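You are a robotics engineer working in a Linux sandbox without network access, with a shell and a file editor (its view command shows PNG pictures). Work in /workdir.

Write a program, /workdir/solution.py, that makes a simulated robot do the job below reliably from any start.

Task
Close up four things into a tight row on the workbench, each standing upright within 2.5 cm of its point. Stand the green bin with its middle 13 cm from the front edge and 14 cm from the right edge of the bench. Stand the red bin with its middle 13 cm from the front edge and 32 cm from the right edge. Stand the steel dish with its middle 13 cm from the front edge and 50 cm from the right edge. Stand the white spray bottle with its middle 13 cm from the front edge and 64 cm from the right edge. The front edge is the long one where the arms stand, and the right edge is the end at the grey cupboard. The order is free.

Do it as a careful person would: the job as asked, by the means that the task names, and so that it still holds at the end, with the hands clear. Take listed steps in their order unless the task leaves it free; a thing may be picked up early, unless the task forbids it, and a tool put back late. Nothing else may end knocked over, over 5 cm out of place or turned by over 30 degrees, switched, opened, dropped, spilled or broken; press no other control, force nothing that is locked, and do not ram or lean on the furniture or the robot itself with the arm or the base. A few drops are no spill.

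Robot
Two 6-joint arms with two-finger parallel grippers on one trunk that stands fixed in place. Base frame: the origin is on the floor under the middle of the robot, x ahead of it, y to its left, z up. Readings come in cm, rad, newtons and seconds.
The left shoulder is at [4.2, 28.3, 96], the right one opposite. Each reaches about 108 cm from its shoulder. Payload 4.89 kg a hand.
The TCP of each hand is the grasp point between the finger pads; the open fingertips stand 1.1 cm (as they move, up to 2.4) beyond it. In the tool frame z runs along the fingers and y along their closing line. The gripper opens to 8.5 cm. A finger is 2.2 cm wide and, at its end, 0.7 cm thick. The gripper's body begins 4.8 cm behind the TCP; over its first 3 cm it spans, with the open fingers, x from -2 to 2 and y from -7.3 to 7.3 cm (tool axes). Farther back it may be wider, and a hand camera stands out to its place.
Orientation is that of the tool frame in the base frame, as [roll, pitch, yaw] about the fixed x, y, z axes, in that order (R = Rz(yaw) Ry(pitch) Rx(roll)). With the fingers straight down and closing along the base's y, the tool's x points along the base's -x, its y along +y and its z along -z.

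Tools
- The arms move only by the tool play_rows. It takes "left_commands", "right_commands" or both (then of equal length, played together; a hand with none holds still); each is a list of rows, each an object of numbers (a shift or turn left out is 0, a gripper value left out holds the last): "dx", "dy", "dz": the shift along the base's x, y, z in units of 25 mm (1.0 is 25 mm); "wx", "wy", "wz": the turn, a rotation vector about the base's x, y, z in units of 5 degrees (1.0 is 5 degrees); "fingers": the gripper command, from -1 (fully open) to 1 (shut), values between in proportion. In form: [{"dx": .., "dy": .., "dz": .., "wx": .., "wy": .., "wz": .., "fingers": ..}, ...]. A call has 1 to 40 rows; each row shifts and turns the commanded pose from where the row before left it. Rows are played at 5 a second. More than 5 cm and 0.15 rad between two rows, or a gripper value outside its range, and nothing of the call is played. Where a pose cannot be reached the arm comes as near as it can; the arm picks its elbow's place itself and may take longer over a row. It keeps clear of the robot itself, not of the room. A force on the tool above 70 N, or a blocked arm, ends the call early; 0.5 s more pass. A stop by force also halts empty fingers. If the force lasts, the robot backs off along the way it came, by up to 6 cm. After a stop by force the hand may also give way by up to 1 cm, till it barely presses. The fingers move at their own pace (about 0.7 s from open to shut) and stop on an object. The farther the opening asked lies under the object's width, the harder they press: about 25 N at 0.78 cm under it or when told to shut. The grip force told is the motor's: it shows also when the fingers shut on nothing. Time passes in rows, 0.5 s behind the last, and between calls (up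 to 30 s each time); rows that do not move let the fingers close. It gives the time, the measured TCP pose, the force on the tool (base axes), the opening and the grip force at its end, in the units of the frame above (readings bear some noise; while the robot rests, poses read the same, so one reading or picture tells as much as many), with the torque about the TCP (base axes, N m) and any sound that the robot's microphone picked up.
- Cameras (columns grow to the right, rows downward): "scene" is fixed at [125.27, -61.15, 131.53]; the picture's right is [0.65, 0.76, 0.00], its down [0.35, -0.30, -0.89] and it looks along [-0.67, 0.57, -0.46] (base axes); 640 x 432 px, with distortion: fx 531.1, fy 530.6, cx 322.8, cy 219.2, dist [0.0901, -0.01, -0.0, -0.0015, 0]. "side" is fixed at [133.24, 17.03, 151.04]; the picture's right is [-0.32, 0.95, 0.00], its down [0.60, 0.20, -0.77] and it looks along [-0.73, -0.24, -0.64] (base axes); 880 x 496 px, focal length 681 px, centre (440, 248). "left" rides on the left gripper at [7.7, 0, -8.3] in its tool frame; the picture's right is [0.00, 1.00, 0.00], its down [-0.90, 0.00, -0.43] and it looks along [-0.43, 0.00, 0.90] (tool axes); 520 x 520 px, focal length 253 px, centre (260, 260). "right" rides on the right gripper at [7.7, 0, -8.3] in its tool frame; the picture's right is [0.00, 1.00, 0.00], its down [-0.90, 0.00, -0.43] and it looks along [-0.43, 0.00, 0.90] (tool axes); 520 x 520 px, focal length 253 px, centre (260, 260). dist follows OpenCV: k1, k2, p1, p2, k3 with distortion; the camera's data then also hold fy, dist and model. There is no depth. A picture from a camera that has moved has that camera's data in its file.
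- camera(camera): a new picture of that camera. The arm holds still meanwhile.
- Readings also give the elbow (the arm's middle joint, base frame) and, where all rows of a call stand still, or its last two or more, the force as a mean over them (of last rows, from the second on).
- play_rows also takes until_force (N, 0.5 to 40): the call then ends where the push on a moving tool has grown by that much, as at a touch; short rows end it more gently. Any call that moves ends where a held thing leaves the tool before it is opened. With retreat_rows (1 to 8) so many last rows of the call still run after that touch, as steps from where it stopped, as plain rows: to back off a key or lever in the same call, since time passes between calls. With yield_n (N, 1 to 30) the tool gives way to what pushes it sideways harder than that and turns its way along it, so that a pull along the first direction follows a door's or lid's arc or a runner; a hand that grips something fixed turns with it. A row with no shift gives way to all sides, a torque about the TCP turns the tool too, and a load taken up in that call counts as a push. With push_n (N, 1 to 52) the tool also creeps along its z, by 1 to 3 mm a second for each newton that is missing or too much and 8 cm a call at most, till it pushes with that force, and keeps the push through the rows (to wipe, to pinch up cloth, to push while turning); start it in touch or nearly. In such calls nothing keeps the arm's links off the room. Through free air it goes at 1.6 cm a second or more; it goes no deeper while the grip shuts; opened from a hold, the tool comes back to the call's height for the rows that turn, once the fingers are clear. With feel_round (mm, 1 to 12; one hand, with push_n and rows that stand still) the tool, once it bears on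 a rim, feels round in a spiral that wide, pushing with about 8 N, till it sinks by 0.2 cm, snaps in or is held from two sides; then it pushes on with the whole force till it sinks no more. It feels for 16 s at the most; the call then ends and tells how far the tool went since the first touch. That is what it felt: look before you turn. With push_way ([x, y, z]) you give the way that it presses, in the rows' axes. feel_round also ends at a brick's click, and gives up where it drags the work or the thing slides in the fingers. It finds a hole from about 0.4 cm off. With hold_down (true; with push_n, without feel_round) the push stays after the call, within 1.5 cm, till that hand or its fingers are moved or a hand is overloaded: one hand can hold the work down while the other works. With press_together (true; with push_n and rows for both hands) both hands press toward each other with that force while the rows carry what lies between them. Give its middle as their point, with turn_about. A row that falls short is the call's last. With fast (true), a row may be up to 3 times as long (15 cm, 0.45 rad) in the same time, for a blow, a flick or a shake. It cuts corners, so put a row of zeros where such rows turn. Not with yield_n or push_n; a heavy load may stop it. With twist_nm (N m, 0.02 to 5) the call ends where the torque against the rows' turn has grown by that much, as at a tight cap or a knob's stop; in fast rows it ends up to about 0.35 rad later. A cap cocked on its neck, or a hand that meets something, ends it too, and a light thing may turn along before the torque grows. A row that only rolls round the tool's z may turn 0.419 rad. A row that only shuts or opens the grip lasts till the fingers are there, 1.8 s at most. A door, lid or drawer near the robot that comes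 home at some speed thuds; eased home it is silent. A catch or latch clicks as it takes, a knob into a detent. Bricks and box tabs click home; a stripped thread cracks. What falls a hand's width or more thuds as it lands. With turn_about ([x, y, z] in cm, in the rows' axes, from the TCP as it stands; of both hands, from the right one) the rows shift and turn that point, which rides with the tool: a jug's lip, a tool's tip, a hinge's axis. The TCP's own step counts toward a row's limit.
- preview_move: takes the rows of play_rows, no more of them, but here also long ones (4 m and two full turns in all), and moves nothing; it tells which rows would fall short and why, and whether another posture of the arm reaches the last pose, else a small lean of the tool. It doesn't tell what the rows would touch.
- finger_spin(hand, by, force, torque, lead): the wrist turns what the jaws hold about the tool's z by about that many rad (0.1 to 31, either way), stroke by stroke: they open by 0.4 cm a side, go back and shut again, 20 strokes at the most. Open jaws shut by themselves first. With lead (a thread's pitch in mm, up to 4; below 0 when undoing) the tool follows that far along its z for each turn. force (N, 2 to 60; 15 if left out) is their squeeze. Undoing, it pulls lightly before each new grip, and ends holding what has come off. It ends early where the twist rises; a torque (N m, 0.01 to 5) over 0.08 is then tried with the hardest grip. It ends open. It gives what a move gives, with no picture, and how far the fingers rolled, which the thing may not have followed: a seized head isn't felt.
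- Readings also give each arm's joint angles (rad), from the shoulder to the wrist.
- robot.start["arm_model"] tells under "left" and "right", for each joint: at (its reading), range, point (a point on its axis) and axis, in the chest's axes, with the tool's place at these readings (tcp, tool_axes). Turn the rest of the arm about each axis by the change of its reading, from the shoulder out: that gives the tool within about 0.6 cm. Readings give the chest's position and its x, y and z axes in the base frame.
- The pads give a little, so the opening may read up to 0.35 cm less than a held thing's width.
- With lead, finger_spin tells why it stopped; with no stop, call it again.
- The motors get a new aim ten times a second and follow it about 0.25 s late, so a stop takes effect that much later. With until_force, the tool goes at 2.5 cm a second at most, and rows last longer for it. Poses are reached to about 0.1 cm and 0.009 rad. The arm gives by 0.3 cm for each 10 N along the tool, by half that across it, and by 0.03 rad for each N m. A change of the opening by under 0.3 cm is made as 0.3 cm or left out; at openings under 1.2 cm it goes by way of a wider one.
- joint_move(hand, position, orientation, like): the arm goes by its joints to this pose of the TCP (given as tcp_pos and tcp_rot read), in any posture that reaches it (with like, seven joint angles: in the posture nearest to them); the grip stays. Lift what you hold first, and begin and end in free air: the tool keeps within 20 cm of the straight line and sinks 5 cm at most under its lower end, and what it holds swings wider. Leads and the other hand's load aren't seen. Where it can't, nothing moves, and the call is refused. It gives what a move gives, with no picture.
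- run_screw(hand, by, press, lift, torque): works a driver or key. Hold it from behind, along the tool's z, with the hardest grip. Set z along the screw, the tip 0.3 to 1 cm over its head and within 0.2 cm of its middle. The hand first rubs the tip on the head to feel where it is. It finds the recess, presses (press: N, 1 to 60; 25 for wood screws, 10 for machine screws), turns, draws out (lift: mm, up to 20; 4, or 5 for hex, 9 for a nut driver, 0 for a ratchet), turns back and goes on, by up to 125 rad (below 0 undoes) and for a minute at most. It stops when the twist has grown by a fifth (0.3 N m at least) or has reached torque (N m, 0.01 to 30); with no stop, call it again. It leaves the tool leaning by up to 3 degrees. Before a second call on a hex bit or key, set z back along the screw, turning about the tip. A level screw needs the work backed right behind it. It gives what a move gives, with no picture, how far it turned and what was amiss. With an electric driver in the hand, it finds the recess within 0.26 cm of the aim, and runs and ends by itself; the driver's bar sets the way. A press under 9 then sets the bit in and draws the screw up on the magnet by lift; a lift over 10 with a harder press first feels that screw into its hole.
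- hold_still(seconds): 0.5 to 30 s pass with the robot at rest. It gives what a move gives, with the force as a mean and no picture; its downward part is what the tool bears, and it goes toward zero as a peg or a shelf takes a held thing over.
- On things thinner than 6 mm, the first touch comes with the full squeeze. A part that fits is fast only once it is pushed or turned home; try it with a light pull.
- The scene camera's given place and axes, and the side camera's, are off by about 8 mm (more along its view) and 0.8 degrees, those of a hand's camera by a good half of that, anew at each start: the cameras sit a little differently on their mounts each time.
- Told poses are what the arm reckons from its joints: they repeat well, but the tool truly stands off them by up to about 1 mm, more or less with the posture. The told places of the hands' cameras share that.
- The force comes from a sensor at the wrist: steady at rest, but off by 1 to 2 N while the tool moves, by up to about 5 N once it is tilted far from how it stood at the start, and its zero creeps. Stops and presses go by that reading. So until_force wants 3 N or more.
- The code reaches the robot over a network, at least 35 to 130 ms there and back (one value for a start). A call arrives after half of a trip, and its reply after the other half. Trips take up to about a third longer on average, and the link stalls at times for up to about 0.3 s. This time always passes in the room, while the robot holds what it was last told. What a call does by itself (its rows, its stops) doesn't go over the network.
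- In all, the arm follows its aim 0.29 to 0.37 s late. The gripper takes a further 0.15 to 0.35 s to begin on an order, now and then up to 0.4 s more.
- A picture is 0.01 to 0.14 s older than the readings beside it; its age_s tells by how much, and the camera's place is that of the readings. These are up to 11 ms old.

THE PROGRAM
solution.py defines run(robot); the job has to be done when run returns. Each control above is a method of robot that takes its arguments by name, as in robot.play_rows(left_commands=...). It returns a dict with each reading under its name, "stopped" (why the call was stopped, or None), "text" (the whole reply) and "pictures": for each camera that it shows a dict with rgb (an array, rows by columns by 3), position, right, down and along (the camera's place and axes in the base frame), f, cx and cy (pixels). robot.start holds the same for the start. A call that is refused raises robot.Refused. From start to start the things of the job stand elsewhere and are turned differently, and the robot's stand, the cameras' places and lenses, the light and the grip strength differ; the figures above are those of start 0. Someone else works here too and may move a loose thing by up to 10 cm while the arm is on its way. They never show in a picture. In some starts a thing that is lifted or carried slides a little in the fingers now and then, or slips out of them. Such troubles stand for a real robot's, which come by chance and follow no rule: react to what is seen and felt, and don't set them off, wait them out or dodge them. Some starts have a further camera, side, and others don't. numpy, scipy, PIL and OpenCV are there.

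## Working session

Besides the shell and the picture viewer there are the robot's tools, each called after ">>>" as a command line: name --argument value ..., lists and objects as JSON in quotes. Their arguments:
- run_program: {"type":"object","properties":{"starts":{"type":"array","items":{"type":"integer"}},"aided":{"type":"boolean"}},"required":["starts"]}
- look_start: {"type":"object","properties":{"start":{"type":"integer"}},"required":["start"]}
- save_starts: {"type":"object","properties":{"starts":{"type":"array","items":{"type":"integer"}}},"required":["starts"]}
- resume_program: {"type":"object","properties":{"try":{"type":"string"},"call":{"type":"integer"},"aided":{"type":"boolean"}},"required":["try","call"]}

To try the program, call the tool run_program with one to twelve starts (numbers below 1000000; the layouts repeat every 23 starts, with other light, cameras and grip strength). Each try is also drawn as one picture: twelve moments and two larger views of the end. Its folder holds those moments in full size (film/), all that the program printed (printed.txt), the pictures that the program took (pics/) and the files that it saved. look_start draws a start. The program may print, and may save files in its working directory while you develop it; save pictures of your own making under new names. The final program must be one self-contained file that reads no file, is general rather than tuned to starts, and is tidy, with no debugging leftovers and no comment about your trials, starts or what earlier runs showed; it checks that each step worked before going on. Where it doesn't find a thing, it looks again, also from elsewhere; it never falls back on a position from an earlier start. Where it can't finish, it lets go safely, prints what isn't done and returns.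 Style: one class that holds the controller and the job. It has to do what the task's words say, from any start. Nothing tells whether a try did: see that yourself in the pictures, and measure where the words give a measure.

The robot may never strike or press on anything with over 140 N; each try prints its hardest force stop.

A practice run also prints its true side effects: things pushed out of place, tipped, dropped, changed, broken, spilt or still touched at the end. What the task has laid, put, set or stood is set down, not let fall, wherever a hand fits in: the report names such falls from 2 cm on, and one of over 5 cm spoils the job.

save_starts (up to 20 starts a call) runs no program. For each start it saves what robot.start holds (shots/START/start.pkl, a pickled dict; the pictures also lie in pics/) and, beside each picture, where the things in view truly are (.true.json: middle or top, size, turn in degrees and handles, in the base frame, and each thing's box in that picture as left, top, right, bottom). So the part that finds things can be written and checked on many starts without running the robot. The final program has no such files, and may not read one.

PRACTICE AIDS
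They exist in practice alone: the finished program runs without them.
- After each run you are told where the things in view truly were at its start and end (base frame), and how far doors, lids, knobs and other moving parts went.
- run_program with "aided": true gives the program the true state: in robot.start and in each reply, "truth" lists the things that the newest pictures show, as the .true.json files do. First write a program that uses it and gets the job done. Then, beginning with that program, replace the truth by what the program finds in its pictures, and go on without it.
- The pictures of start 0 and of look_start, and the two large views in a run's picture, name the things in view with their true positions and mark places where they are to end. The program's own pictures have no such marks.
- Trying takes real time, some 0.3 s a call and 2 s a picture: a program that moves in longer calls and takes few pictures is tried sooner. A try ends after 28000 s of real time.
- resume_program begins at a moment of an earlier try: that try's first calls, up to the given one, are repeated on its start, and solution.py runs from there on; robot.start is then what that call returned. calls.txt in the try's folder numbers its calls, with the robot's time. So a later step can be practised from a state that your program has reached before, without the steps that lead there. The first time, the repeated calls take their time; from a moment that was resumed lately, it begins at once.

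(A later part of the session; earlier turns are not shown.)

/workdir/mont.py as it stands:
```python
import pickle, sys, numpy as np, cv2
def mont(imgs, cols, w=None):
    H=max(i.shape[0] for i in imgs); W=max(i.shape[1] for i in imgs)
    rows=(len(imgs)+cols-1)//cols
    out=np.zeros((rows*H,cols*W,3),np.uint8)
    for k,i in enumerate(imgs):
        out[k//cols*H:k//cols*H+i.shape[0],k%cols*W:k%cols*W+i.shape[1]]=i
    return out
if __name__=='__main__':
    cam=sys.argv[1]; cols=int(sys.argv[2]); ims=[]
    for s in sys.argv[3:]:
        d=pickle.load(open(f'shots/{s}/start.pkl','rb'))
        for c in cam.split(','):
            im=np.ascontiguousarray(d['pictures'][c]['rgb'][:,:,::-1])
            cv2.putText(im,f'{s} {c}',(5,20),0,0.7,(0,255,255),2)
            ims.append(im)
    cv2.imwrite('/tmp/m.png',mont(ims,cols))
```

View /workdir/runs/005_start0/film.png

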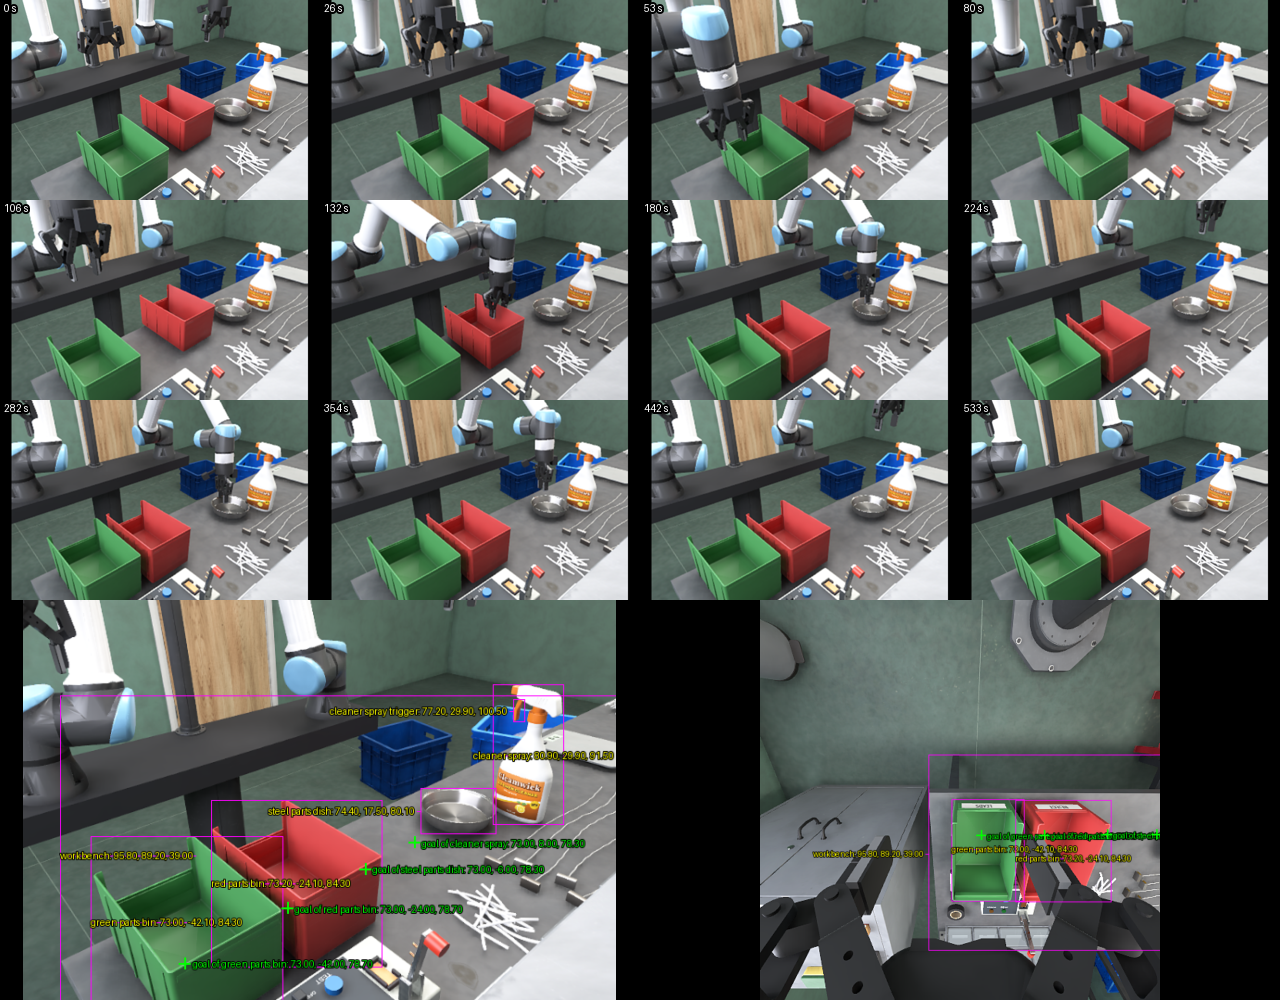

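```bash
cd /workdir && wc -l core.py dev.py && sed -n 1,420p core.py
```

```text
  831 core.py
   55 dev.py
  886 total
"""Close up two bins, a steel dish and a spray bottle into a row along the front of the bench.

Everything is found with the hand cameras: the bench by its edges against the floor, the things
by fitting their shapes to the pictures. Each thing is pinched from above, carried just over the
bench, set down by touch and looked at again. Lengths are in cm and angles in degrees.
"""
import itertools
from types import SimpleNamespace

import cv2
import numpy as np
from scipy import ndimage, optimize
from scipy.spatial.transform import Rotation

# For each thing: its kind, and its point as distances from the front edge and the right edge.
THINGS = {
    "green bin": ("bin", (13.0, 14.0)),
    "red bin": ("bin", (13.0, 32.0)),
    "steel dish": ("dish", (13.0, 50.0)),
    "spray bottle": ("bottle", (13.0, 64.0)),
}
TOLERANCE = 2.5          # what the task allows
SETTLED = 1.2            # nearer than this to its point, a thing is left alone
MAX_TRIES = 7            # for each thing

HANDS = ("left", "right")
OPEN = 8.5               # the gripper's full opening
USUAL_HEIGHT = 78.0      # of a workbench; the first guess, until it is measured
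TRAVEL_HEIGHT = 34.0     # of the TCP over the bench: the fingers pass over the bottle
EYE_HEIGHT = 44.0        # of a hand camera over the bench
LIFT = 1.5               # of a carried thing over the bench
WORK_DEPTH = 38.0        # things are sought this far in from the front edge

# Solids for clearance, in a thing's frame (origin under its middle, x along its length, away from
# a bin's open front or the bottle's nozzle): half length, half width, corner radius, foot, top.
SOLIDS = {
    "bin": [(11.75, 7.5, 0.5, 0.0, 12.5)],
    "dish": [(7.5, 7.5, 7.5, 0.0, 4.2)],
    "bottle": [(5.55, 2.9, 2.5, 0.0, 15.0), (5.8, 1.7, 1.0, 15.0, 27.0)],
}
DISH_RINGS = ((7.45, 4.1), (6.55, 0.3))      # radius and height of its rim and of its floor
BOTTLE_MARKS = ((-5.1, 0.0, 26.0), (0.0, 0.0, 21.5), (-4.0, 0.0, 22.0), (0.0, -2.7, 6.0))
BODY, TRIM, LABEL = 1, 2, 3                  # how a part of a thing looks

# Where a camera stands to see a thing, from its middle along the bench's axes; the best first.
VIEWPOINTS = {
    "bin": ((-4.0, 0.0), (-12.0, -8.0), (-12.0, 8.0)),
    "dish": ((-6.0, 0.0), (-14.0, -8.0), (-14.0, 8.0)),
    "bottle": ((-12.0, -7.0), (-16.0, 0.0), (-8.0, 9.0)),
}


def frame(position=(0.0, 0.0, 0.0), yaw=0.0, pitch=0.0, roll=0.0):
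    """A pose as a 4 x 4 matrix."""
    pose = np.eye(4)
    pose[:3, :3] = Rotation.from_euler("xyz", [roll, pitch, yaw], degrees=True).as_matrix()
    pose[:3, 3] = position
    return pose


FINGERS_DOWN = frame(pitch=180.0)


def place(pose, points):
    """Points given in a pose's frame, in the frame that the pose is given in."""
    return np.asarray(points, float) @ pose[:3, :3].T + pose[:3, 3]


def wrap(angle):
    return (angle + 180.0) % 360.0 - 180.0


def box(xs, ys, zs):
    return np.array(list(itertools.product(xs, ys, zs)), float)


def oval(half_x, half_y, z, count=16, power=1.0):
    """Points round a level ellipse; a power under 1 makes it squarer."""
    angle = np.linspace(0.0, 2.0 * np.pi, count, endpoint=False)
    unit = np.stack([np.cos(angle), np.sin(angle)], 1)
    return np.c_[np.sign(unit) * np.abs(unit) ** power * (half_x, half_y), np.full(count, z)]


def bin_parts():
    """A bin as convex parts (look, corners, facing), in the order in which they are drawn."""
    foot = box((-11.25, 11.25), (-7.0, 7.0), (0.0,))
    parts = [np.r_[foot, box((-11.5, 11.5), (-7.25, 7.25), (6.9,))],
             np.r_[foot[2:], box((11.7,), (-7.4, 7.4), (12.5,))]]
    for side in (-1, 1):
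        parts.append(np.r_[box((-11.25, 11.25), (7.0 * side,), (0.0,)),
                           box((-11.7, 11.7), (7.0 * side, 7.5 * side), (12.5,))])
    label = box((-11.45,), (-5.4, 5.4), (3.3, 5.8))
    return [(BODY, part, None) for part in parts] + [(LABEL, label, (-1.0, 0.0, 0.0))]


def bottle_parts():
    """The bottle as convex parts: white body and head, the label, and the orange trim."""
    low, high = oval(5.55, 2.9, 0.8, power=0.7), oval(5.55, 2.9, 9.3, power=0.7)
    body = np.r_[oval(5.3, 2.7, 0.0, power=0.7), low, high, oval(5.1, 2.7, 11.0),
                 oval(1.6, 1.6, 17.0)]
    parts = [(BODY, body, None)]
    for k in range(9, 15):
        along = low[k + 1] - low[k]
        parts.append((LABEL, np.r_[low[k:k + 2], high[k:k + 2]], (along[1], -along[0], 0.0)))
    head = [(-4.4, 24.6), (-4.4, 26.9), (2.7, 26.7), (3.6, 25.4), (3.9, 23.6), (0.0, 23.5)]
    return parts + [
        (BODY, np.r_[oval(1.45, 1.45, 17.0), oval(1.45, 1.45, 20.4)], None),
        (TRIM, np.r_[oval(1.65, 1.65, 20.4), oval(1.65, 1.65, 22.3)], None),
        (TRIM, np.r_[oval(1.05, 1.05, 22.3), oval(1.05, 1.05, 23.5)], None),
        (TRIM, np.r_[box((-4.6, -4.0), (-0.7, 0.7), (19.9, 22.0)),
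                     box((-4.1, -3.2), (-0.7, 0.7), (24.3,))], None),
        (BODY, np.array([(x, y, z) for x, z in head for y in (-1.22, 1.22)]), None),
        (TRIM, box((-5.8, -4.45), (-0.78, 0.78), (25.0, 26.5)), None),
    ]


PARTS = {"bin": bin_parts(), "bottle": bottle_parts()}


def gripper_parts(opening):
    """Fingers, knuckles and palm in the tool frame, each as its front and its back rectangle."""
    half = opening / 2.0
    ahead = np.sqrt(5.7 ** 2 - (half - 0.55) ** 2) - 4.33      # the fingers swing on 5.7 cm links
    parts = [(box((-2.0, 2.0), (-3.8, 3.8), (-4.8,)), box((-2.6, 2.6), (-3.8, 3.8), (-7.0,)))]
    for side in (-1, 1):
        def slab(width, inner, outer, z):
            return box((-width, width), (side * inner, side * outer), (z,))
        parts += [
            (slab(1.1, half, half + 0.9, 1.1 + ahead), slab(1.1, half, half + 1.7, -2.4 + ahead)),
            (slab(2.0, half, half + 1.4, -2.6 + ahead), slab(2.0, 0.5, 3.0, -7.0)),
            (slab(1.2, half, half + 3.2, -3.0 + ahead), slab(1.2, 3.0, 7.3, -7.0)),
        ]
    return parts


def hand_points(opening):
    """Points all over the hand and its camera, in the tool frame."""
    rear = [(box((-5.6, 10.0), (-2.2, 2.2), (-8.0,)), box((-5.6, 10.0), (-2.2, 2.2), (-12.0,))),
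            (box((-2.0, 2.0), (-7.3, 7.3), (-7.0,)), box((-2.0, 2.0), (-6.5, 6.5), (-9.0,)))]
    parts = gripper_parts(opening) + rear + [(oval(3.9, 3.9, -9.0, 12), oval(3.9, 3.9, -20.0, 12))]
    return np.concatenate([np.linspace(front, back, 4).reshape(-1, 3) for front, back in parts])


def project(view, points):
    """Pixels (column, row) of points in the base frame."""
    local = (points - view.position) @ view.axes.T
    return view.centre + view.focal * local[..., :2] / np.maximum(local[..., 2:], 0.5)


def on_level(view, pixels, z):
    """Where the rays of pixels meet the level plane at height z, as (x, y)."""
    flat = (np.asarray(pixels, float) - view.centre) / view.focal
    rays = np.concatenate([flat, np.ones_like(flat[..., :1])], -1) @ view.axes
    fall = np.minimum(rays[..., 2:], -0.05)
    return view.position[:2] + rays[..., :2] * (z - view.position[2]) / fall


def blur(image, sigma):
    return cv2.GaussianBlur(image.astype(np.float32), (0, 0), sigma)


def slopes(image, sigma):
    """The gradient of a smoothed picture, along its columns and its rows."""
    return np.stack(np.gradient(blur(image, sigma))[::-1], -1)


def grow(mask, pixels):
    return cv2.dilate(mask.astype(np.uint8), np.ones((2 * pixels + 1,) * 2, np.uint8)) > 0


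def fill(canvas, pixels, value):
    hull = cv2.convexHull(np.round(np.clip(pixels, -3000, 3000) * 16).astype(np.int32))
    cv2.fillConvexPoly(canvas, hull, value, shift=4)


class RowJob:
    """The controller and the job."""

    def __init__(self, robot):
        self.robot = robot
        self.state = robot.start
        self.arms = {hand: self.read_arm(hand) for hand in HANDS}
        self.mount_error = {hand: np.zeros(3) for hand in HANDS}
        self.bench = frame((0.0, 0.0, USUAL_HEIGHT))   # front right corner; x inward, y to the left
        self.edge_views = []
        self.spots = {}                                # where each thing stands: x, y, yaw
        self.tries = dict.fromkeys(THINGS, 0)
        self.in_hand = None

    # ------------------------------------------------------------------ the arms

    def read_arm(self, hand):
        """The lengths of an arm, from the robot's own model."""
        model = self.state["arm_model"][hand]
        points, axes = np.array(model["point"]), np.array(model["axis"])

        def in_plane(a, b):
            return np.linalg.norm(np.cross(points[a] - points[b], axes[1]))

        return SimpleNamespace(
            base=points[0] + self.state["chest position"], side=np.sign(points[0][1]),
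            offset=abs((points[6] - points[0]) @ axes[1]),
            upper=in_plane(3, 1), fore=in_plane(4, 3),
            wrist=abs((points[6] - points[5]) @ axes[5]),
            hand=abs((points[5] - model["tcp"]) @ axes[6]))

    def wrist_points(self, hand, pose):
        """Points along the wrist's links with the tool at a pose, or None if out of reach."""
        arm = self.arms[hand]
        centre = pose[:3, 3] - arm.hand * pose[:3, 2]
        span = centre - arm.base
        swing = np.arctan2(span[1], span[0]) + arm.side * np.arcsin(
            min(1.0, arm.offset / np.hypot(*span[:2])))
        across = np.array([-np.sin(swing), np.cos(swing), 0.0])
        ahead = np.cross(pose[:3, 2], across)
        bend = centre - arm.wrist * ahead / np.linalg.norm(ahead)
        outward = arm.side * across
        if np.linalg.norm(bend + arm.offset * outward - arm.base) > 0.975 * (arm.upper + arm.fore):
            return None
        return np.r_[np.linspace(centre, bend, 3), np.linspace(bend, bend + 16.0 * outward, 6)]

    def within_reach(self, hand, pose):
        """The pose, drawn toward the arm's base as far as is needed to reach it."""
        pose = pose.copy()
        inward = self.arms[hand].base[:2] - pose[:2, 3]
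        for _ in range(100):
            if self.wrist_points(hand, pose) is not None:
                break
            pose[:2, 3] += inward / 150.0
        return pose

    def tcp(self, hand):
        roll, pitch, yaw = np.degrees(self.state[hand + "_tcp_rot"])
        return frame(self.state[hand + "_tcp_pos"], yaw, pitch, roll)

    def play(self, hand, rows, **guard):
        """Play rows; False if the robot stopped before their end."""
        for first in range(0, len(rows), 40):
            self.state = self.robot.play_rows(**{hand + "_commands": rows[first:first + 40]}, **guard)
            if self.state["stopped"]:
                return False
        return True

    def move(self, hand, poses, speed=20.0, **guard):
        """Go in straight lines through poses, easing in and out; False if stopped on the way."""
        rows, here = [], self.tcp(hand)
        for there in poses:
            shift = there[:3, 3] - here[:3, 3]
            turn = Rotation.from_matrix(there[:3, :3] @ here[:3, :3].T).as_rotvec(degrees=True)
            length = max(np.linalg.norm(shift) * 5.0 / speed,
                         np.linalg.norm(turn) / min(7.5, 0.6 * speed))
            if length < 0.02:
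                continue
            count = int(np.ceil(length)) + 2
            shares = np.minimum(3, np.minimum(np.arange(count) + 1, count - np.arange(count)))
            for share in shares / shares.sum():
                step = np.r_[shift / 2.5, turn / 5.0] * share
                rows.append(dict(zip(("dx", "dy", "dz", "wx", "wy", "wz"), step.tolist())))
            here = there
        return self.play(hand, rows, **guard)

    def set_opening(self, hand, opening):
        if abs(self.state[hand + "_gripper_width"] - opening) > 0.3 or opening == 0.0:
            self.play(hand, [{"fingers": 1.0 - 2.0 * opening / OPEN}])

    def load(self, hand):
        """The downward force on the tool at rest."""
        self.state = self.robot.hold_still(seconds=0.6)
        return -self.state[hand + "_contact_force"][2]

    def overhead(self, hand, pose):
        """A pose over the given one that is clear of everything on the bench."""
        pose = pose.copy()
        pose[2, 3] = max(pose[2, 3], self.bench[2, 3] + TRAVEL_HEIGHT)
        return self.within_reach(hand, pose)

    def travel(self, hand, pose):
        """Take the empty hand to a pose, passing over the things."""
        for _ in range(2):
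            route = [self.overhead(hand, self.tcp(hand)), self.overhead(hand, pose), pose]
            if self.move(hand, route) and np.linalg.norm((self.tcp(hand) - pose)[:3, 3]) < 1.0:
                return True
        return False

    def park(self, hand):
        """Hold a hand high, off the bench and out of the other's way."""
        arm = self.arms[hand]
        rest = (arm.base[0] + 42.0, arm.base[1] + 6.0 * arm.side, self.bench[2, 3] + 38.0)
        if np.linalg.norm(self.tcp(hand)[:3, 3] - rest) > 2.0:
            self.travel(hand, frame(rest) @ FINGERS_DOWN)

    def use(self, hand):
        """Make room for a hand."""
        self.park(HANDS[1 - HANDS.index(hand)])

    # ------------------------------------------------------------------ the cameras

    def view_of(self, hand, picture):
        """A picture of a hand's camera with its true place and its colour measures."""
        tool = self.tcp(hand)
        logs = np.log(picture["rgb"].astype(np.float32) + 6.0)
        view = SimpleNamespace(
            tool=tool, opening=self.state[hand + "_gripper_width"],
            position=picture["position"] + tool[:3, :3] @ self.mount_error[hand],
            axes=np.array([picture["right"], picture["down"], picture["along"]]),
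            focal=picture["f"], centre=np.array([picture["cx"], picture["cy"]]) - 0.5,
            light=logs.mean(2), over_red=logs[..., 1] - logs[..., 0],
            over_blue=logs[..., 1] - logs[..., 2])
        gripper = np.zeros(view.light.shape, np.uint8)
        for part in gripper_parts(min(view.opening, OPEN)):
            fill(gripper, project(view, place(tool, np.concatenate(part))), 1)
        view.hidden = grow(gripper, 4)
        view.vivid = np.maximum(np.abs(blur(view.over_red, 1.0)), np.abs(blur(view.over_blue, 1.0))) > 0.33
        return view

    def snap(self, hand):
        return self.view_of(hand, self.robot.camera(camera=hand)["pictures"][hand])

    def look_from(self, hand, x, y):
        """Take a picture with the hand's camera high over a point."""
        picture = self.robot.start["pictures"][hand]
        ahead = np.linalg.norm((picture["position"] - self.robot.start[hand + "_tcp_pos"])[:2])
        eye = frame((x, y, self.bench[2, 3] + EYE_HEIGHT), self.bench_yaw())
        self.use(hand)
        self.travel(hand, self.within_reach(hand, eye @ frame((ahead, 0.0, -8.3)) @ FINGERS_DOWN))
        self.set_opening(hand, OPEN)
        return self.snap(hand)

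    def calibrate(self, hand, views):
        """Find how far the camera sits off its told place, from the outline of the open fingers."""
        half = views[0].opening / 2.0
        lines = []
        for side in (-1, 1):
            inner, outer = side * half, side * (half + 0.75)
            lines += [((1.05, inner, 1.1), (1.05, outer, 1.1)), ((1.05, inner, 1.1), (-1.05, inner, 1.1))]
            lines += [((x, y, 1.1), (x, y, -2.3)) for x, y in ((-1.05, inner), (1.05, inner), (1.05, outer))]
        ends = place(views[0].tool, lines)
        points = np.linspace(ends[:, 0], ends[:, 1], 12)[1:-1]
        along = np.diff(project(views[0], ends), axis=1)[:, 0]
        across = along[:, ::-1] * (1, -1) / np.linalg.norm(along, axis=1, keepdims=True)
        error = np.zeros(3)
        for span, count, sigma in ((2.0, 27, 1.8), (0.2, 11, 1.0)):
            errors = error + box(*[np.linspace(-span, span, count)] * 3)
            moved = points - (errors @ views[0].tool[:3, :3].T)[:, None, None]
            pixels = project(views[0], moved).reshape(len(errors), -1, 2).astype(np.float32)
            score = 0.0
            for view in views:
                slope = cv2.remap(slopes(view.light, sigma), pixels, None, cv2.INTER_LINEAR)
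                contrast = (slope.reshape(moved.shape[:-1] + (2,)) * across).sum(-1)
                score = score + np.sqrt(np.abs(contrast)).mean((1, 2))
            error = errors[np.argmax(score)]
        self.mount_error[hand] = self.mount_error[hand] + error

    # ------------------------------------------------------------------ the bench

    def bench_yaw(self):
        return np.degrees(np.arctan2(self.bench[1, 0], self.bench[0, 0]))

    def from_bench(self, inward, leftward):
        return place(self.bench, (inward, leftward, 0.0))[:2]

    def to_bench(self, xy):
        return (np.asarray(xy) - self.bench[:2, 3]) @ self.bench[:2, :2]

    def borders(self, view, direction):
        """Points at the bench's height where green floor gives way to grey along a direction."""
        slope = slopes(np.clip((view.over_red + view.over_blue) / 2.0, -0.1, 0.25), 2.5)
        strength = np.linalg.norm(slope, axis=-1)
        rows, columns = np.nonzero((strength > 0.007) & ~grow(view.vivid | view.hidden, 7))
        pixels = np.c_[columns, rows]
        points = on_level(view, pixels, self.bench[2, 3])
        tangent = slope[rows, columns][:, ::-1] * (1, -1) / strength[rows, columns, None]
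        along = on_level(view, pixels + tangent, self.bench[2, 3]) - points
        facing = along[:, ::-1] * (-1, 1) @ direction / np.linalg.norm(along, axis=1)
        keep = (facing > 0.85) & (np.linalg.norm(points - view.position[:2], axis=1) < 50.0)
        return points[keep], strength[rows, columns][keep]

    @staticmethod
    def densest(values, weights):
        """The value that most weight gathers round, and which values lie near it."""
        bins = np.arange(values.min() - 2.0, values.max() + 2.0, 0.2)
        votes = ndimage.gaussian_filter1d(np.histogram(values, bins, weights=weights)[0], 1.5)
        peak = bins[np.argmax(votes)] + 0.1
        return votes.max(), np.abs(values - peak) < 0.9

    def fit_front_edge(self, views):
        """Lay the bench's frame along the longest border that faces the robot."""
        found = [self.borders(view, self.bench[:2, 0]) for view in views]
        points, weights = (np.concatenate(column) for column in zip(*found))
        if weights.sum() < 3.0:
            return False
        slants = np.tan(np.radians(np.arange(-20.0, 20.0, 0.25)))
        fits = [self.densest(points[:, 0] - slant * points[:, 1], weights) for slant in slants]
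        near = max(fits, key=lambda fit: fit[0])[1]
        slant, x = np.polyfit(points[near, 1], points[near, 0], 1, w=np.sqrt(weights[near]))
        y, z = self.bench[1:3, 3]
        self.bench = frame((x + slant * y, y, z), -np.degrees(np.arctan(slant)))
        return weights[near].sum() > 3.0

    def right_edge(self, view):
        """How far along the bench's y its right edge shows in a view, or None."""
        points, weights = self.borders(view, self.bench[:2, 1])
        local = self.to_bench(points)
        keep = (local[:, 0] > 0.5) & (local[:, 0] < 10.0)
        if not keep.any():
            return None
        values, weights = local[keep, 1], weights[keep]
        near = self.densest(values, weights)[1]
        return np.average(values[near], weights=weights[near]) if weights[near].sum() > 0.8 else None

    def find_bench(self):
        """Calibrate the cameras, then measure the bench's front edge, right edge and height."""
        first = {hand: self.view_of(hand, self.state["pictures"][hand]) for hand in HANDS}
        for hand in HANDS:
            raised = self.tcp(hand)
            raised[2, 3] = max(raised[2, 3] + 3.0, USUAL_HEIGHT + TRAVEL_HEIGHT + 2.0)
            self.move(hand, [raised])
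            self.calibrate(hand, [first[hand], self.snap(hand)])
        views = [self.snap(hand) for hand in HANDS]
        for x, y in ((60.0, 0.0), (75.0, -30.0), (45.0, -30.0)):
```

```bash
cd /workdir && sed -n 420,1100p core.py
```

```text
        for x, y in ((60.0, 0.0), (75.0, -30.0), (45.0, -30.0)):
            if self.fit_front_edge(views):
                break
            views.append(self.look_from("right", x, y))
        else:
            raise RuntimeError("the bench's front edge was not found")
        for leftward in (-35.0, -50.0, -65.0, -20.0):
            edge = self.right_edge(self.look_from("right", *self.from_bench(5.0, leftward)))
            if edge is not None:
                break
        else:
            raise RuntimeError("the bench's right edge was not found")
        self.bench = self.bench @ frame((0.0, edge, 0.0))
        self.edge_views = [self.look_from("right", *self.from_bench(5.0, y)) for y in (3.0, 24.0)]
        self.measure_height(*self.edge_views)
        self.refit_bench()

    def measure_height(self, near, far):
        """Triangulate the right edge from two views."""
        edges = [self.right_edge(view) for view in (near, far)]
        if None in edges:
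            return
        eyes = [self.to_bench(view.position[:2])[1] for view in (near, far)]
        leans = [(eye - edge) / (view.position[2] - self.bench[2, 3])
                 for eye, edge, view in zip(eyes, edges, (near, far))]
        self.bench[2, 3] += (edges[0] - edges[1]) / (leans[1] - leans[0])

    def refit_bench(self):
        """Fit the corner to the views from over the bench, which show no side face of its top."""
        self.fit_front_edge([view for view in self.edge_views if self.to_bench(view.position[:2])[0] > 0.0])
        edge = self.right_edge(self.edge_views[0])
        if edge is not None:
            self.bench = self.bench @ frame((0.0, edge, 0.0))

    # ------------------------------------------------------------------ finding the things

    def standing(self, spot):
        return frame((spot[0], spot[1], self.bench[2, 3]), spot[2])

    def on_bench(self, xy):
        local = self.to_bench(xy)
        return (local[..., 0] > 0.0) & (local[..., 0] < WORK_DEPTH) & (local[..., 1] > 0.0)

    def draw(self, view, kind, spot):
        """How each pixel should look with a thing standing at a spot."""
        pose = self.standing(spot)
        canvas = np.zeros(view.light.shape, np.uint8)
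        for look, corners, facing in PARTS[kind]:
            corners = place(pose, corners)
            if facing is None or (view.position - corners[0]) @ pose[:3, :3] @ facing > 0.0:
                fill(canvas, project(view, corners), look)
        return canvas

    def fit_shape(self, view, kind, evidence, seeds):
        """The spot, sought from the best seeds, at which a shape covers the most evidence."""
        for image in evidence.values():
            image[view.hidden] = 0.0

        def cost(spot):
            canvas = self.draw(view, kind, spot)
            x, y, w, h = cv2.boundingRect(canvas)
            part = np.s_[y:y + h, x:x + w]
            return -sum(float(image[part][canvas[part] == look].sum()) for look, image in evidence.items())

        def refine(spot, size):
            simplex = spot + size * np.r_[np.zeros((1, 3)), np.diag([1.0, 1.0, 8.0])]
            return optimize.minimize(cost, spot, method="Nelder-Mead", options={
                "initial_simplex": simplex, "xatol": 0.08, "fatol": np.inf, "maxfev": 60}).x

        spots = [np.array(seed) for seed in seeds]
        for count, size in ((12, 2.0), (3, 0.8), (1, 0.3)):
            spots = [refine(spot, size) for spot in sorted(spots, key=cost)[:count]]
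        return spots[0]

    def share_in_view(self, view, points):
        """The share of some points that a view shows."""
        pixels = np.round(project(view, points)).astype(int)
        inside = ((pixels >= 0) & (pixels < view.light.shape[::-1])).all(1)
        return np.count_nonzero(~view.hidden[pixels[inside, 1], pixels[inside, 0]]) / len(points)

    @staticmethod
    def blobs(mask, least):
        """The middles of a mask's largest patches."""
        _, _, stats, middles = cv2.connectedComponentsWithStats(mask.astype(np.uint8))
        order = 1 + np.argsort(-stats[1:, cv2.CC_STAT_AREA])
        return [middles[k] for k in order[:8] if stats[k, cv2.CC_STAT_AREA] >= least]

    def find_bin(self, view, name):
        """A bin, by the outline of its colour. Gives its spot and whether it showed clearly."""
        over_red, over_blue = blur(view.over_red, 0.8), blur(view.over_blue, 0.8)
        green = (over_red > 0.22) & (over_blue > 0.24)
        red = (over_red < -0.27) & (np.abs(over_blue) < 0.25)
        own, other = (green, red) if name == "green bin" else (red, green)
        own = ndimage.binary_fill_holes(ndimage.binary_opening(own & ~view.hidden))
        middles = [on_level(view, blob, self.bench[2, 3] + 8.0) for blob in self.blobs(own, 1000)]
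        seeds = [(*xy, yaw) for xy in middles if self.on_bench(xy) for yaw in range(0, 360, 30)]
        if not seeds:
            return None
        spot = self.fit_shape(view, "bin", {BODY: np.where(own, 1.0, np.where(other, -0.3, -1.0))}, seeds)
        canvas = self.draw(view, "bin", spot)
        usable = ~view.hidden & ~other
        inside, around = (canvas == BODY) & usable, grow(canvas, 8) & ~grow(canvas, 2) & usable
        if inside.sum() < 1000 or own[inside].mean() < 0.85 or not self.on_bench(spot[:2]):
            return None
        rim = place(self.standing(spot), oval(11.75, 7.5, 12.5, 24, 0.4))
        clear = own[(canvas == BODY) & ~view.hidden].mean() > 0.88 and own[around].sum() < 0.15 * around.sum()
        return spot, clear and self.share_in_view(view, rim) > 0.6

    def find_dish(self, view, _name):
        """The dish, by the circles of its rim and its floor."""
        step, half = 0.15, 45.0
        offsets = np.arange(-half, half, step)
        xy = view.position[:2] + np.stack(np.meshgrid(offsets, offsets), -1)
        span = np.arange(-56, 57) * step
        spokes = span + 1j * span[:, None]
        usable = ~view.hidden & ~view.vivid
        scores = []
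        for radius, height in DISH_RINGS:
            level = np.dstack([xy, np.full(xy.shape[:2], self.bench[2, 3] + height)])
            pixels = project(view, level).astype(np.float32)
            shown = cv2.remap(usable.astype(np.uint8), pixels, None, cv2.INTER_NEAREST) > 0
            light = cv2.remap(view.light, pixels, None, cv2.INTER_LINEAR)
            slope = (slopes(light, 0.7) - slopes(light, 2.5)) @ (1.0, 1.0j)
            lines = slope ** 2 / (np.abs(slope) ** 2 + 0.025 ** 2) * ~grow(~shown, 3)
            ring = np.exp(-0.5 * ((np.abs(spokes) - radius) / 0.13) ** 2)
            ring = ring / ring.sum() * np.exp(2j * np.angle(spokes))
            scores.append(cv2.filter2D(lines.real, -1, ring.real) + cv2.filter2D(lines.imag, -1, ring.imag))
        score = (0.65 * scores[0] + 0.35 * scores[1]) * self.on_bench(xy)
        best = np.unravel_index(np.argmax(score), score.shape)
        self.dbg = (round(float(scores[0][best]), 2), round(float(scores[1][best]), 2))
        if score[best] < 0.27 or scores[1][best] < 0.12:
            return None
        return np.r_[xy[best], 0.0], score[best] > 0.38

    def find_bottle(self, view, _name):
        """The bottle, by its orange parts and its white outline."""
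        over_red, over_blue = blur(view.over_red, 0.7), blur(view.over_blue, 0.7)
        orange = (over_blue > 0.26) & (over_red < 0.04) & (view.light > 3.7) & ~view.hidden
        plain = np.maximum(np.abs(over_red), np.abs(over_blue)) < 0.2
        pixels = np.argwhere(plain & ~view.hidden)[:, ::-1]
        top = pixels[self.on_bench(on_level(view, pixels, self.bench[2, 3]))]
        if len(top) < 500:
            return None
        light = blur(view.light, 0.7)
        bright = plain & (light > np.median(light[top[:, 1], top[:, 0]]) + 0.04)
        white = np.tanh((light - blur(light, 5.0)) / 0.05) * plain - 0.6 * ~bright - 0.6 * ~plain
        seeds = []
        for blob, mark, yaw in itertools.product(self.blobs(orange, 25), BOTTLE_MARKS, range(0, 360, 30)):
            xy = on_level(view, blob, self.bench[2, 3] + mark[2]) - place(frame(yaw=yaw), mark)[:2]
            if self.on_bench(xy):
                seeds.append((*xy, yaw))
        if not seeds:
            return None
        evidence = {BODY: white, TRIM: np.where(orange, 2.5, -2.0), LABEL: np.where(orange, 2.0, -0.5)}
        spot = self.fit_shape(view, "bottle", evidence, seeds)
        canvas = self.draw(view, "bottle", spot) * ~view.hidden
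        body, trim, label = (canvas == look for look in (BODY, TRIM, LABEL))
        explained = orange[grow(trim | label, 3)].sum() / max(1, orange[grow(canvas, 10)].sum())
        self.dbg = [round(float(v), 2) for v in (body.sum(), bright[body].mean() if body.any() else 0, explained, trim.sum(), orange[trim].mean() if trim.any() else 0, label.sum(), orange[label].mean() if label.any() else 0)]
        if body.sum() < 300 or bright[body].mean() < 0.6 or explained < 0.75:
            return None
        head = place(self.standing(spot), np.linspace(BOTTLE_MARKS[0], (2.0, 0.0, 26.0), 8))
        if trim.sum() > 150 and orange[trim].mean() > 0.65:
            return spot, self.share_in_view(view, head) > 0.7
        return (spot, False) if label.sum() > 300 and orange[label].mean() > 0.55 else None

    def find(self, view, name):
        """A thing's spot in a view and whether it showed clearly, or None."""
        finder = {"bin": self.find_bin, "dish": self.find_dish, "bottle": self.find_bottle}
        return finder[THINGS[name][0]](view, name)

    def take_stock(self, view, names=THINGS):
        """Note the things that a view shows; gives those that showed clearly."""
        seen = set()
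        for name in names:
            spot, clear = self.find(view, name) or (None, False)
            if clear:
                seen.add(name)
            if clear or (spot is not None and name not in self.spots):
                self.spots[name] = spot
        return seen

    def nearest_hand(self, xy):
        return min(HANDS, key=lambda hand: np.linalg.norm(self.arms[hand].base[:2] - xy))

    def sweep(self, names):
        """Look along the bench from its right end until some things have all been seen."""
        for name in names:
            self.spots.pop(name, None)
        for inward, leftward in itertools.product((4.0, -8.0), (24.0, 48.0, 72.0, 96.0, 120.0)):
            if all(name in self.spots for name in names):
                return
            xy = self.from_bench(inward, leftward)
            view = self.look_from(self.nearest_hand(xy), *xy)
            self.edge_views.append(view)
            self.take_stock(view)

    def locate(self, name, hand=None):
        """Get a clear, fresh sight of a thing, from elsewhere if need be."""
        for lost in (False, True):
            if lost:
                self.sweep([name])
            if name not in self.spots:
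                continue
            for offset in VIEWPOINTS[THINGS[name][0]]:
                xy = self.from_bench(*(self.to_bench(self.spots[name][:2]) + offset))
                if name in self.take_stock(self.look_from(hand or self.nearest_hand(xy), *xy)):
                    return True
        self.spots.pop(name, None)
        return False

    # ------------------------------------------------------------------ planning a move

    def goal(self, name):
        return self.from_bench(*THINGS[name][1])

    def miss(self, name):
        """How far a thing stands from its point."""
        return np.linalg.norm(self.spots[name][:2] - self.goal(name)) if name in self.spots else np.inf

    def room(self, points, name):
        """The least distance from some points to any thing but the named one."""
        least = np.inf
        for other, spot in self.spots.items():
            if other == name:
                continue
            local = place(np.linalg.inv(self.standing(spot)), points)
            for half_x, half_y, corner, foot, top in SOLIDS[THINGS[other][0]]:
                beyond = np.maximum(np.abs(local[:, :2]) - (half_x - corner, half_y - corner), 0.0)
                level = np.linalg.norm(beyond, axis=1) - corner
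                upright = np.maximum(foot - local[:, 2], local[:, 2] - top)
                least = min(least, np.where(upright > 0.0, np.hypot(np.maximum(level, 0.0), upright),
                                            level).min())
        return least

    def grips(self, name):
        """Ways to hold a thing: tool pose in its frame, opening, depth, turns at both ends, cost."""
        kind, yaw, square = THINGS[name][0], self.spots[name][2], self.bench_yaw()
        if kind == "dish":
            for side, first, last in itertools.product((-1, 1), range(0, 121, 30), range(0, 121, 30)):
                tool = frame((0.0, 7.2 * side, 4.0), roll=-11.0 * side) @ FINGERS_DOWN
                cost = 0.004 * abs(first - last) + 0.002 * (first + last)
                yield tool, 4.5, 0.2, square + side * first, square + side * last, cost
            return
        flip = 0.0 if abs(wrap(yaw - square)) <= 90.0 else 180.0
        for lean in (0.0, 8.0, 16.0):
            hang = frame(yaw=flip, pitch=-lean) @ FINGERS_DOWN
            if kind == "bottle":
                yield frame((0.0, 0.0, 25.4)) @ hang, 7.0, 1.6, yaw, square + flip, 0.03 * lean
                continue
            for side, (opening, depth, cost) in itertools.product((-1, 1), ((4.5, 1.8, 0.0), (2.2, 0.4, 0.6))):
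                tool = frame((0.3, 7.3 * side, 12.5 - depth), roll=-2.0 * side) @ hang
                yield tool, opening, depth, yaw, square + flip, cost + 0.03 * lean

    def route(self, name, end):
        """The corners of the roomiest simple way along the bench for a thing, or None if blocked."""
        start = self.spots[name]
        end = np.r_[end[:2], start[2] + wrap(end[2] - start[2])]
        here, there = self.to_bench(start[:2]), self.to_bench(end[:2])
        bends = [(here + there) / 2.0, (here[0], there[1]), (there[0], here[1])]
        half_x, half_y, corner, _, _ = SOLIDS[THINGS[name][0]][0]
        outline = oval(half_x, half_y, 2.0, 48, max(0.15, corner / half_x))

        def gaps(bend):
            middle = np.r_[self.from_bench(*bend), (start[2] + end[2]) / 2.0]
            spots = np.r_[np.linspace(start, middle, 8), np.linspace(middle, end, 8)]
            return [self.room(place(self.standing(spot), outline), name) for spot in spots]

        for wanted in (1.5, 0.3):
            for bend in bends:
                room = gaps(bend)
                if room[-1] > 0.3 and min(room) >= min(wanted, room[0] - 0.2, room[-1] - 0.2):
                    return [self.from_bench(*bend), end[:2]]
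        return None

    def plan(self, name, share=1.0):
        """The hand, grip and way with the most room that take a thing (a share of the way) home."""
        start = self.spots[name]
        end = start[:2] + share * (self.goal(name) - start[:2])
        best, routes = None, {}
        for tool, opening, depth, first, last, cost in self.grips(name):
            key = start[2] if THINGS[name][0] == "dish" else last
            if key not in routes:
                routes[key] = self.route(name, np.r_[end, key])
            if routes[key] is None:
                continue
            turns = first + wrap(last - first) * np.array([0.0, 0.5, 1.0])
            corners = np.c_[np.array([start[:2], *routes[key]]), turns]
            held = [self.standing(spot) @ tool for spot in corners]
            back = frame((0.0, 0.0, -(depth + 5.0)))
            poses = [held[0] @ back, held[-1] @ back] + [
                self.standing(spot) @ tool for a, b in zip(corners, corners[1:]) for spot in np.linspace(a, b, 3)]
            points = hand_points(opening)
            room = min(3.5, self.room(np.concatenate([place(pose, points) for pose in poses]), name))
            for hand in HANDS:
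                wrists = [self.wrist_points(hand, pose) for pose in poses]
                if any(wrist is None for wrist in wrists):
                    continue
                least = min(room, self.room(np.concatenate(wrists), name) - 5.0)
                stretch = max(np.linalg.norm(pose[:2, 3] - self.arms[hand].base[:2]) for pose in held)
                score = least - cost - 0.01 * stretch
                if least > 0.2 and (best is None or score > best.score):
                    best = SimpleNamespace(score=score, hand=hand, opening=opening, held=held, back=back,
                                           spot=start, end=corners[-1])
        return best

    # ------------------------------------------------------------------ moving a thing

    def still_there(self, name, plan):
        """Look from close by whether the thing stands where the plan has it."""
        found = self.find(self.snap(plan.hand), name)
        if found is None:
            return False
        moved = found[0] - plan.spot
        return np.linalg.norm(moved[:2]) < 1.2 and abs(wrap(2.0 * moved[2])) < 20.0

    def reach_for(self, name, plan):
        """Bring the open fingers round the thing; False if it is no longer there."""
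        hand, hover = plan.hand, plan.held[0] @ plan.back
        self.use(hand)
        self.set_opening(hand, plan.opening)
        if not (self.travel(hand, hover) and self.still_there(name, plan)):
            return False
        if self.move(hand, [plan.held[0]], 5.0, until_force=5.0) and self.still_there(name, plan):
            return True
        self.move(hand, [hover], 8.0)
        return False

    def carry(self, name, plan):
        """Grip, lift, carry and set down; False if the thing was not held all the way."""
        hand, up = plan.hand, frame((0.0, 0.0, LIFT))
        empty = self.load(hand)
        self.in_hand = plan
        self.set_opening(hand, 0.0)
        held = self.move(hand, [up @ plan.held[0]], 4.0) and self.load(hand) - empty > 0.4
        held = held and self.move(hand, [up @ pose for pose in plan.held[1:]], 8.0)
        self.let_go(held or not self.state["stopped"])
        if held:
            self.spots[name] = plan.end
        return held

    def let_go(self, lower=True):
        """Set down what is held, by touch, open the fingers and draw the hand back."""
        plan = self.in_hand
        if lower:
            rest = self.tcp(plan.hand)
            rest[2, 3] = plan.held[0][2, 3] - 0.3
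            self.move(plan.hand, [rest], 3.0, until_force=7.0)
        self.set_opening(plan.hand, plan.opening)
        self.in_hand = None
        self.move(plan.hand, [self.tcp(plan.hand) @ plan.back], 8.0)

    def shift(self, name, share):
        """One try at taking a thing home; False if there is no free way for it now."""
        plan = self.plan(name, share) if name in self.spots else None
        if plan is None and name in self.spots:
            return False
        self.tries[name] += 1
        if not self.locate(name, plan and plan.hand):
            self.tries[name] += 2
            return True
        for _ in range(3):
            plan = self.plan(name, share) if self.miss(name) > SETTLED else None
            if plan is None:
                break
            if self.reach_for(name, plan):
                self.carry(name, plan)
                self.locate(name, plan.hand)
                break
            if not self.locate(name, plan.hand):
                break
        return True

    # ------------------------------------------------------------------ the job

    def close_up(self):
        """Move things until a fresh look at the whole row finds each at its point."""
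        checked = False
        while True:
            astray = [name for name in THINGS if self.miss(name) > SETTLED and self.tries[name] < MAX_TRIES]
            if any(self.shift(name, share) for share in (1.0, 0.6) for name in astray):
                checked = False
            elif checked:
                return
            else:
                for name in THINGS:
                    if name in self.spots:
                        self.locate(name)
                checked = True

    def run(self):
        try:
            self.find_bench()
            self.sweep(THINGS)
            self.refit_bench()
            self.close_up()
        except (RuntimeError, self.robot.Refused) as trouble:
            print("stopped:", trouble)
            if self.in_hand:
                self.let_go()
        for hand in HANDS:
            self.park(hand)
        for name in THINGS:
            if name not in self.spots:
                print(f"not done: the {name} was not found standing on the bench")
            else:
                verdict = "done" if self.miss(name) <= TOLERANCE else "not done"
                print(f"{verdict}: the {name} stands {self.miss(name):.1f} cm from its point")


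def run(robot):
    RowJob(robot).run()
```

```bash
cd /workdir && cat dev.py build.sh ed.py vlog.py; ls; ls runs
```

```text
# ---- development wrapper
import pickle, time as _t
class Dev(RowJob):
    def __init__(s, robot):
        s.log = []; s.truth = {}
        super().__init__(robot)
    def play(s, hand, rows, **g):
        ok = super().play(hand, rows, **g)
        st = s.state
        if not ok or g or 'fingers' in (rows[0] if rows else {}) or s.in_hand:
            print(f"  t={st['time']} {hand} rows={len(rows)} {g} pos={st[hand+'_tcp_pos']} F={st[hand+'_contact_force']} T={st[hand+'_ft_torque']} w={st[hand+'_gripper_width']} g={st[hand+'_grasp_force']} stop={st['stopped']}", [(k, v) for k, v in st.items() if 'sound' in k or 'hear' in k])
        return ok
    def load(s, hand):
        f = super().load(hand); print('  load', f, s.state[hand+'_ft_torque']); return f
    def snap(s, hand):
        r = s.robot.camera(camera=hand)
        s.truth = {t['name']: t for t in r.get('truth') or []}
        s.log.append(dict(hand=hand, pic=r['pictures'][hand], truth=s.truth, state={k: v for k, v in s.state.items() if k not in ('pictures', 'truth')},
                          bench=s.bench.copy(), mount=dict(s.mount_error), spots=dict(s.spots)))
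        v = s.view_of(hand, r['pictures'][hand]); v.k = len(s.log)-1
        return v
    def take_stock(s, view):
        seen = super().take_stock(view)
        N = {'green bin': 'green parts bin', 'red bin': 'red parts bin', 'steel dish': 'steel parts dish', 'spray bottle': 'cleaner spray'}
        out = []
        for n in THINGS:
            if n in seen:
                t = s.truth.get(N[n])
                out.append(f"{n[:5]} {np.round(s.spots[n],1)}" + (f" err {np.round(s.spots[n][:2]-t['centre'][:2],1)}" if t else ''))
        print(f"view {view.k} {s.log[view.k]['hand']} t={s.state['time']}:", '; '.join(out))
        return seen
    def find(s, view, name):
        s.found = super().find(view, name); return s.found
    def still_there(s, name, plan):
        ok = super().still_there(name, plan)
        print(f"view {len(s.log)-1} check {name}: {ok}", s.found and np.round(s.found[0]-plan.spot, 1), getattr(s, 'dbg', '') if name[0] == 's' else '')
        return ok
    def reach_for(s, name, plan):
        e = Rotation.from_matrix(plan.held[0][:3,:3] @ FINGERS_DOWN[:3,:3].T).as_euler('xyz', degrees=True)
        print(f"PLAN {name} {plan.hand} score={plan.score:.1f} open={plan.opening} at {np.round(plan.held[0][:3,3],1)} rpy {np.round(e)} -> {np.round(plan.held[-1][:3,3],1)} end {np.round(plan.end,1)}")
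        return super().reach_for(name, plan)
    def refit_bench(s):
        super().refit_bench(); print('BENCH', np.round(s.bench[:3,3],2), round(s.bench_yaw(),2), {h: np.round(e,2).tolist() for h, e in s.mount_error.items()})

def run(robot):
    job = Dev(robot)
    try:
        job.run()
    finally:
        for e in job.log:
            e['pic'] = dict(e['pic']); e['pic']['rgb'] = cv2.imencode('.png', e['pic']['rgb'])[1]
        pickle.dump(dict(log=job.log, start={k: v for k, v in robot.start.items() if k != 'pictures'}), open('log.pkl', 'wb'))
        print('cpu', _t.process_time())
cat core.py dev.py > solution.py; python3 -c "import solution"
class Ed:
    def __init__(s,f='core.py'): s.f=f; s.s=open(f).read()
    def rep(s,a,b):
        assert s.s.count(a)==1,(s.s.count(a),a)
        s.s=s.s.replace(a,b)
    def between(s,a,b,new):
        assert s.s.count(a)==1,(s.s.count(a),a)
        i=s.s.index(a); k=s.s.index(b,i)
        s.s=s.s[:i]+new+s.s[k:]
    def save(s): open(s.f,'w').write(s.s)
import pickle, sys, numpy as np, cv2, core
from types import SimpleNamespace
from viz import overlay
from mont import mont
def load(run):
    return pickle.load(open(f'{run}/log.pkl','rb'))
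def job(L,k):
    e=L['log'][k]; j=core.RowJob(SimpleNamespace(start=L['start'])); j.state=e['state']; j.bench=e['bench'].copy(); j.mount_error=e['mount']; j.spots=dict(e['spots'])
    p=dict(e['pic']); p['rgb']=cv2.imdecode(p['rgb'],1)
    return j,j.view_of(e['hand'],p),p['rgb']
def finder(j,n): return {'bin':j.find_bin,'dish':j.find_dish,'bottle':j.find_bottle}[core.THINGS[n][0]]
if __name__=='__main__':
    L=load(sys.argv[1]); ims=[]
    for k in map(int,sys.argv[3:]):
        j,v,rgb=job(L,k); im=overlay(j,v,rgb,None,None); txt=str(k)
        for n in core.THINGS:
            r=finder(j,n)(v,n)
            if r: overlay(j,v,rgb,n,r[0],im); txt+=f" {n[:2]}{'C' if r[1] else 'r'}"
        cv2.putText(im,txt,(5,20),0,0.6,(0,255,255),2); ims.append(im)
    cv2.imwrite('/tmp/m1.png',mont(ims,int(sys.argv[2])))
build.sh
cal.py
cal2.py
col.py
core.py
dev.py
ed.py
mont.py
mshots.py
off0.py
pics
r2.py
rect.py
runs
shots
solution.py
start0
summ.py
t1.py
v0.py
viz.py
vlog.py
003_start3
004_start0
005_start0
```

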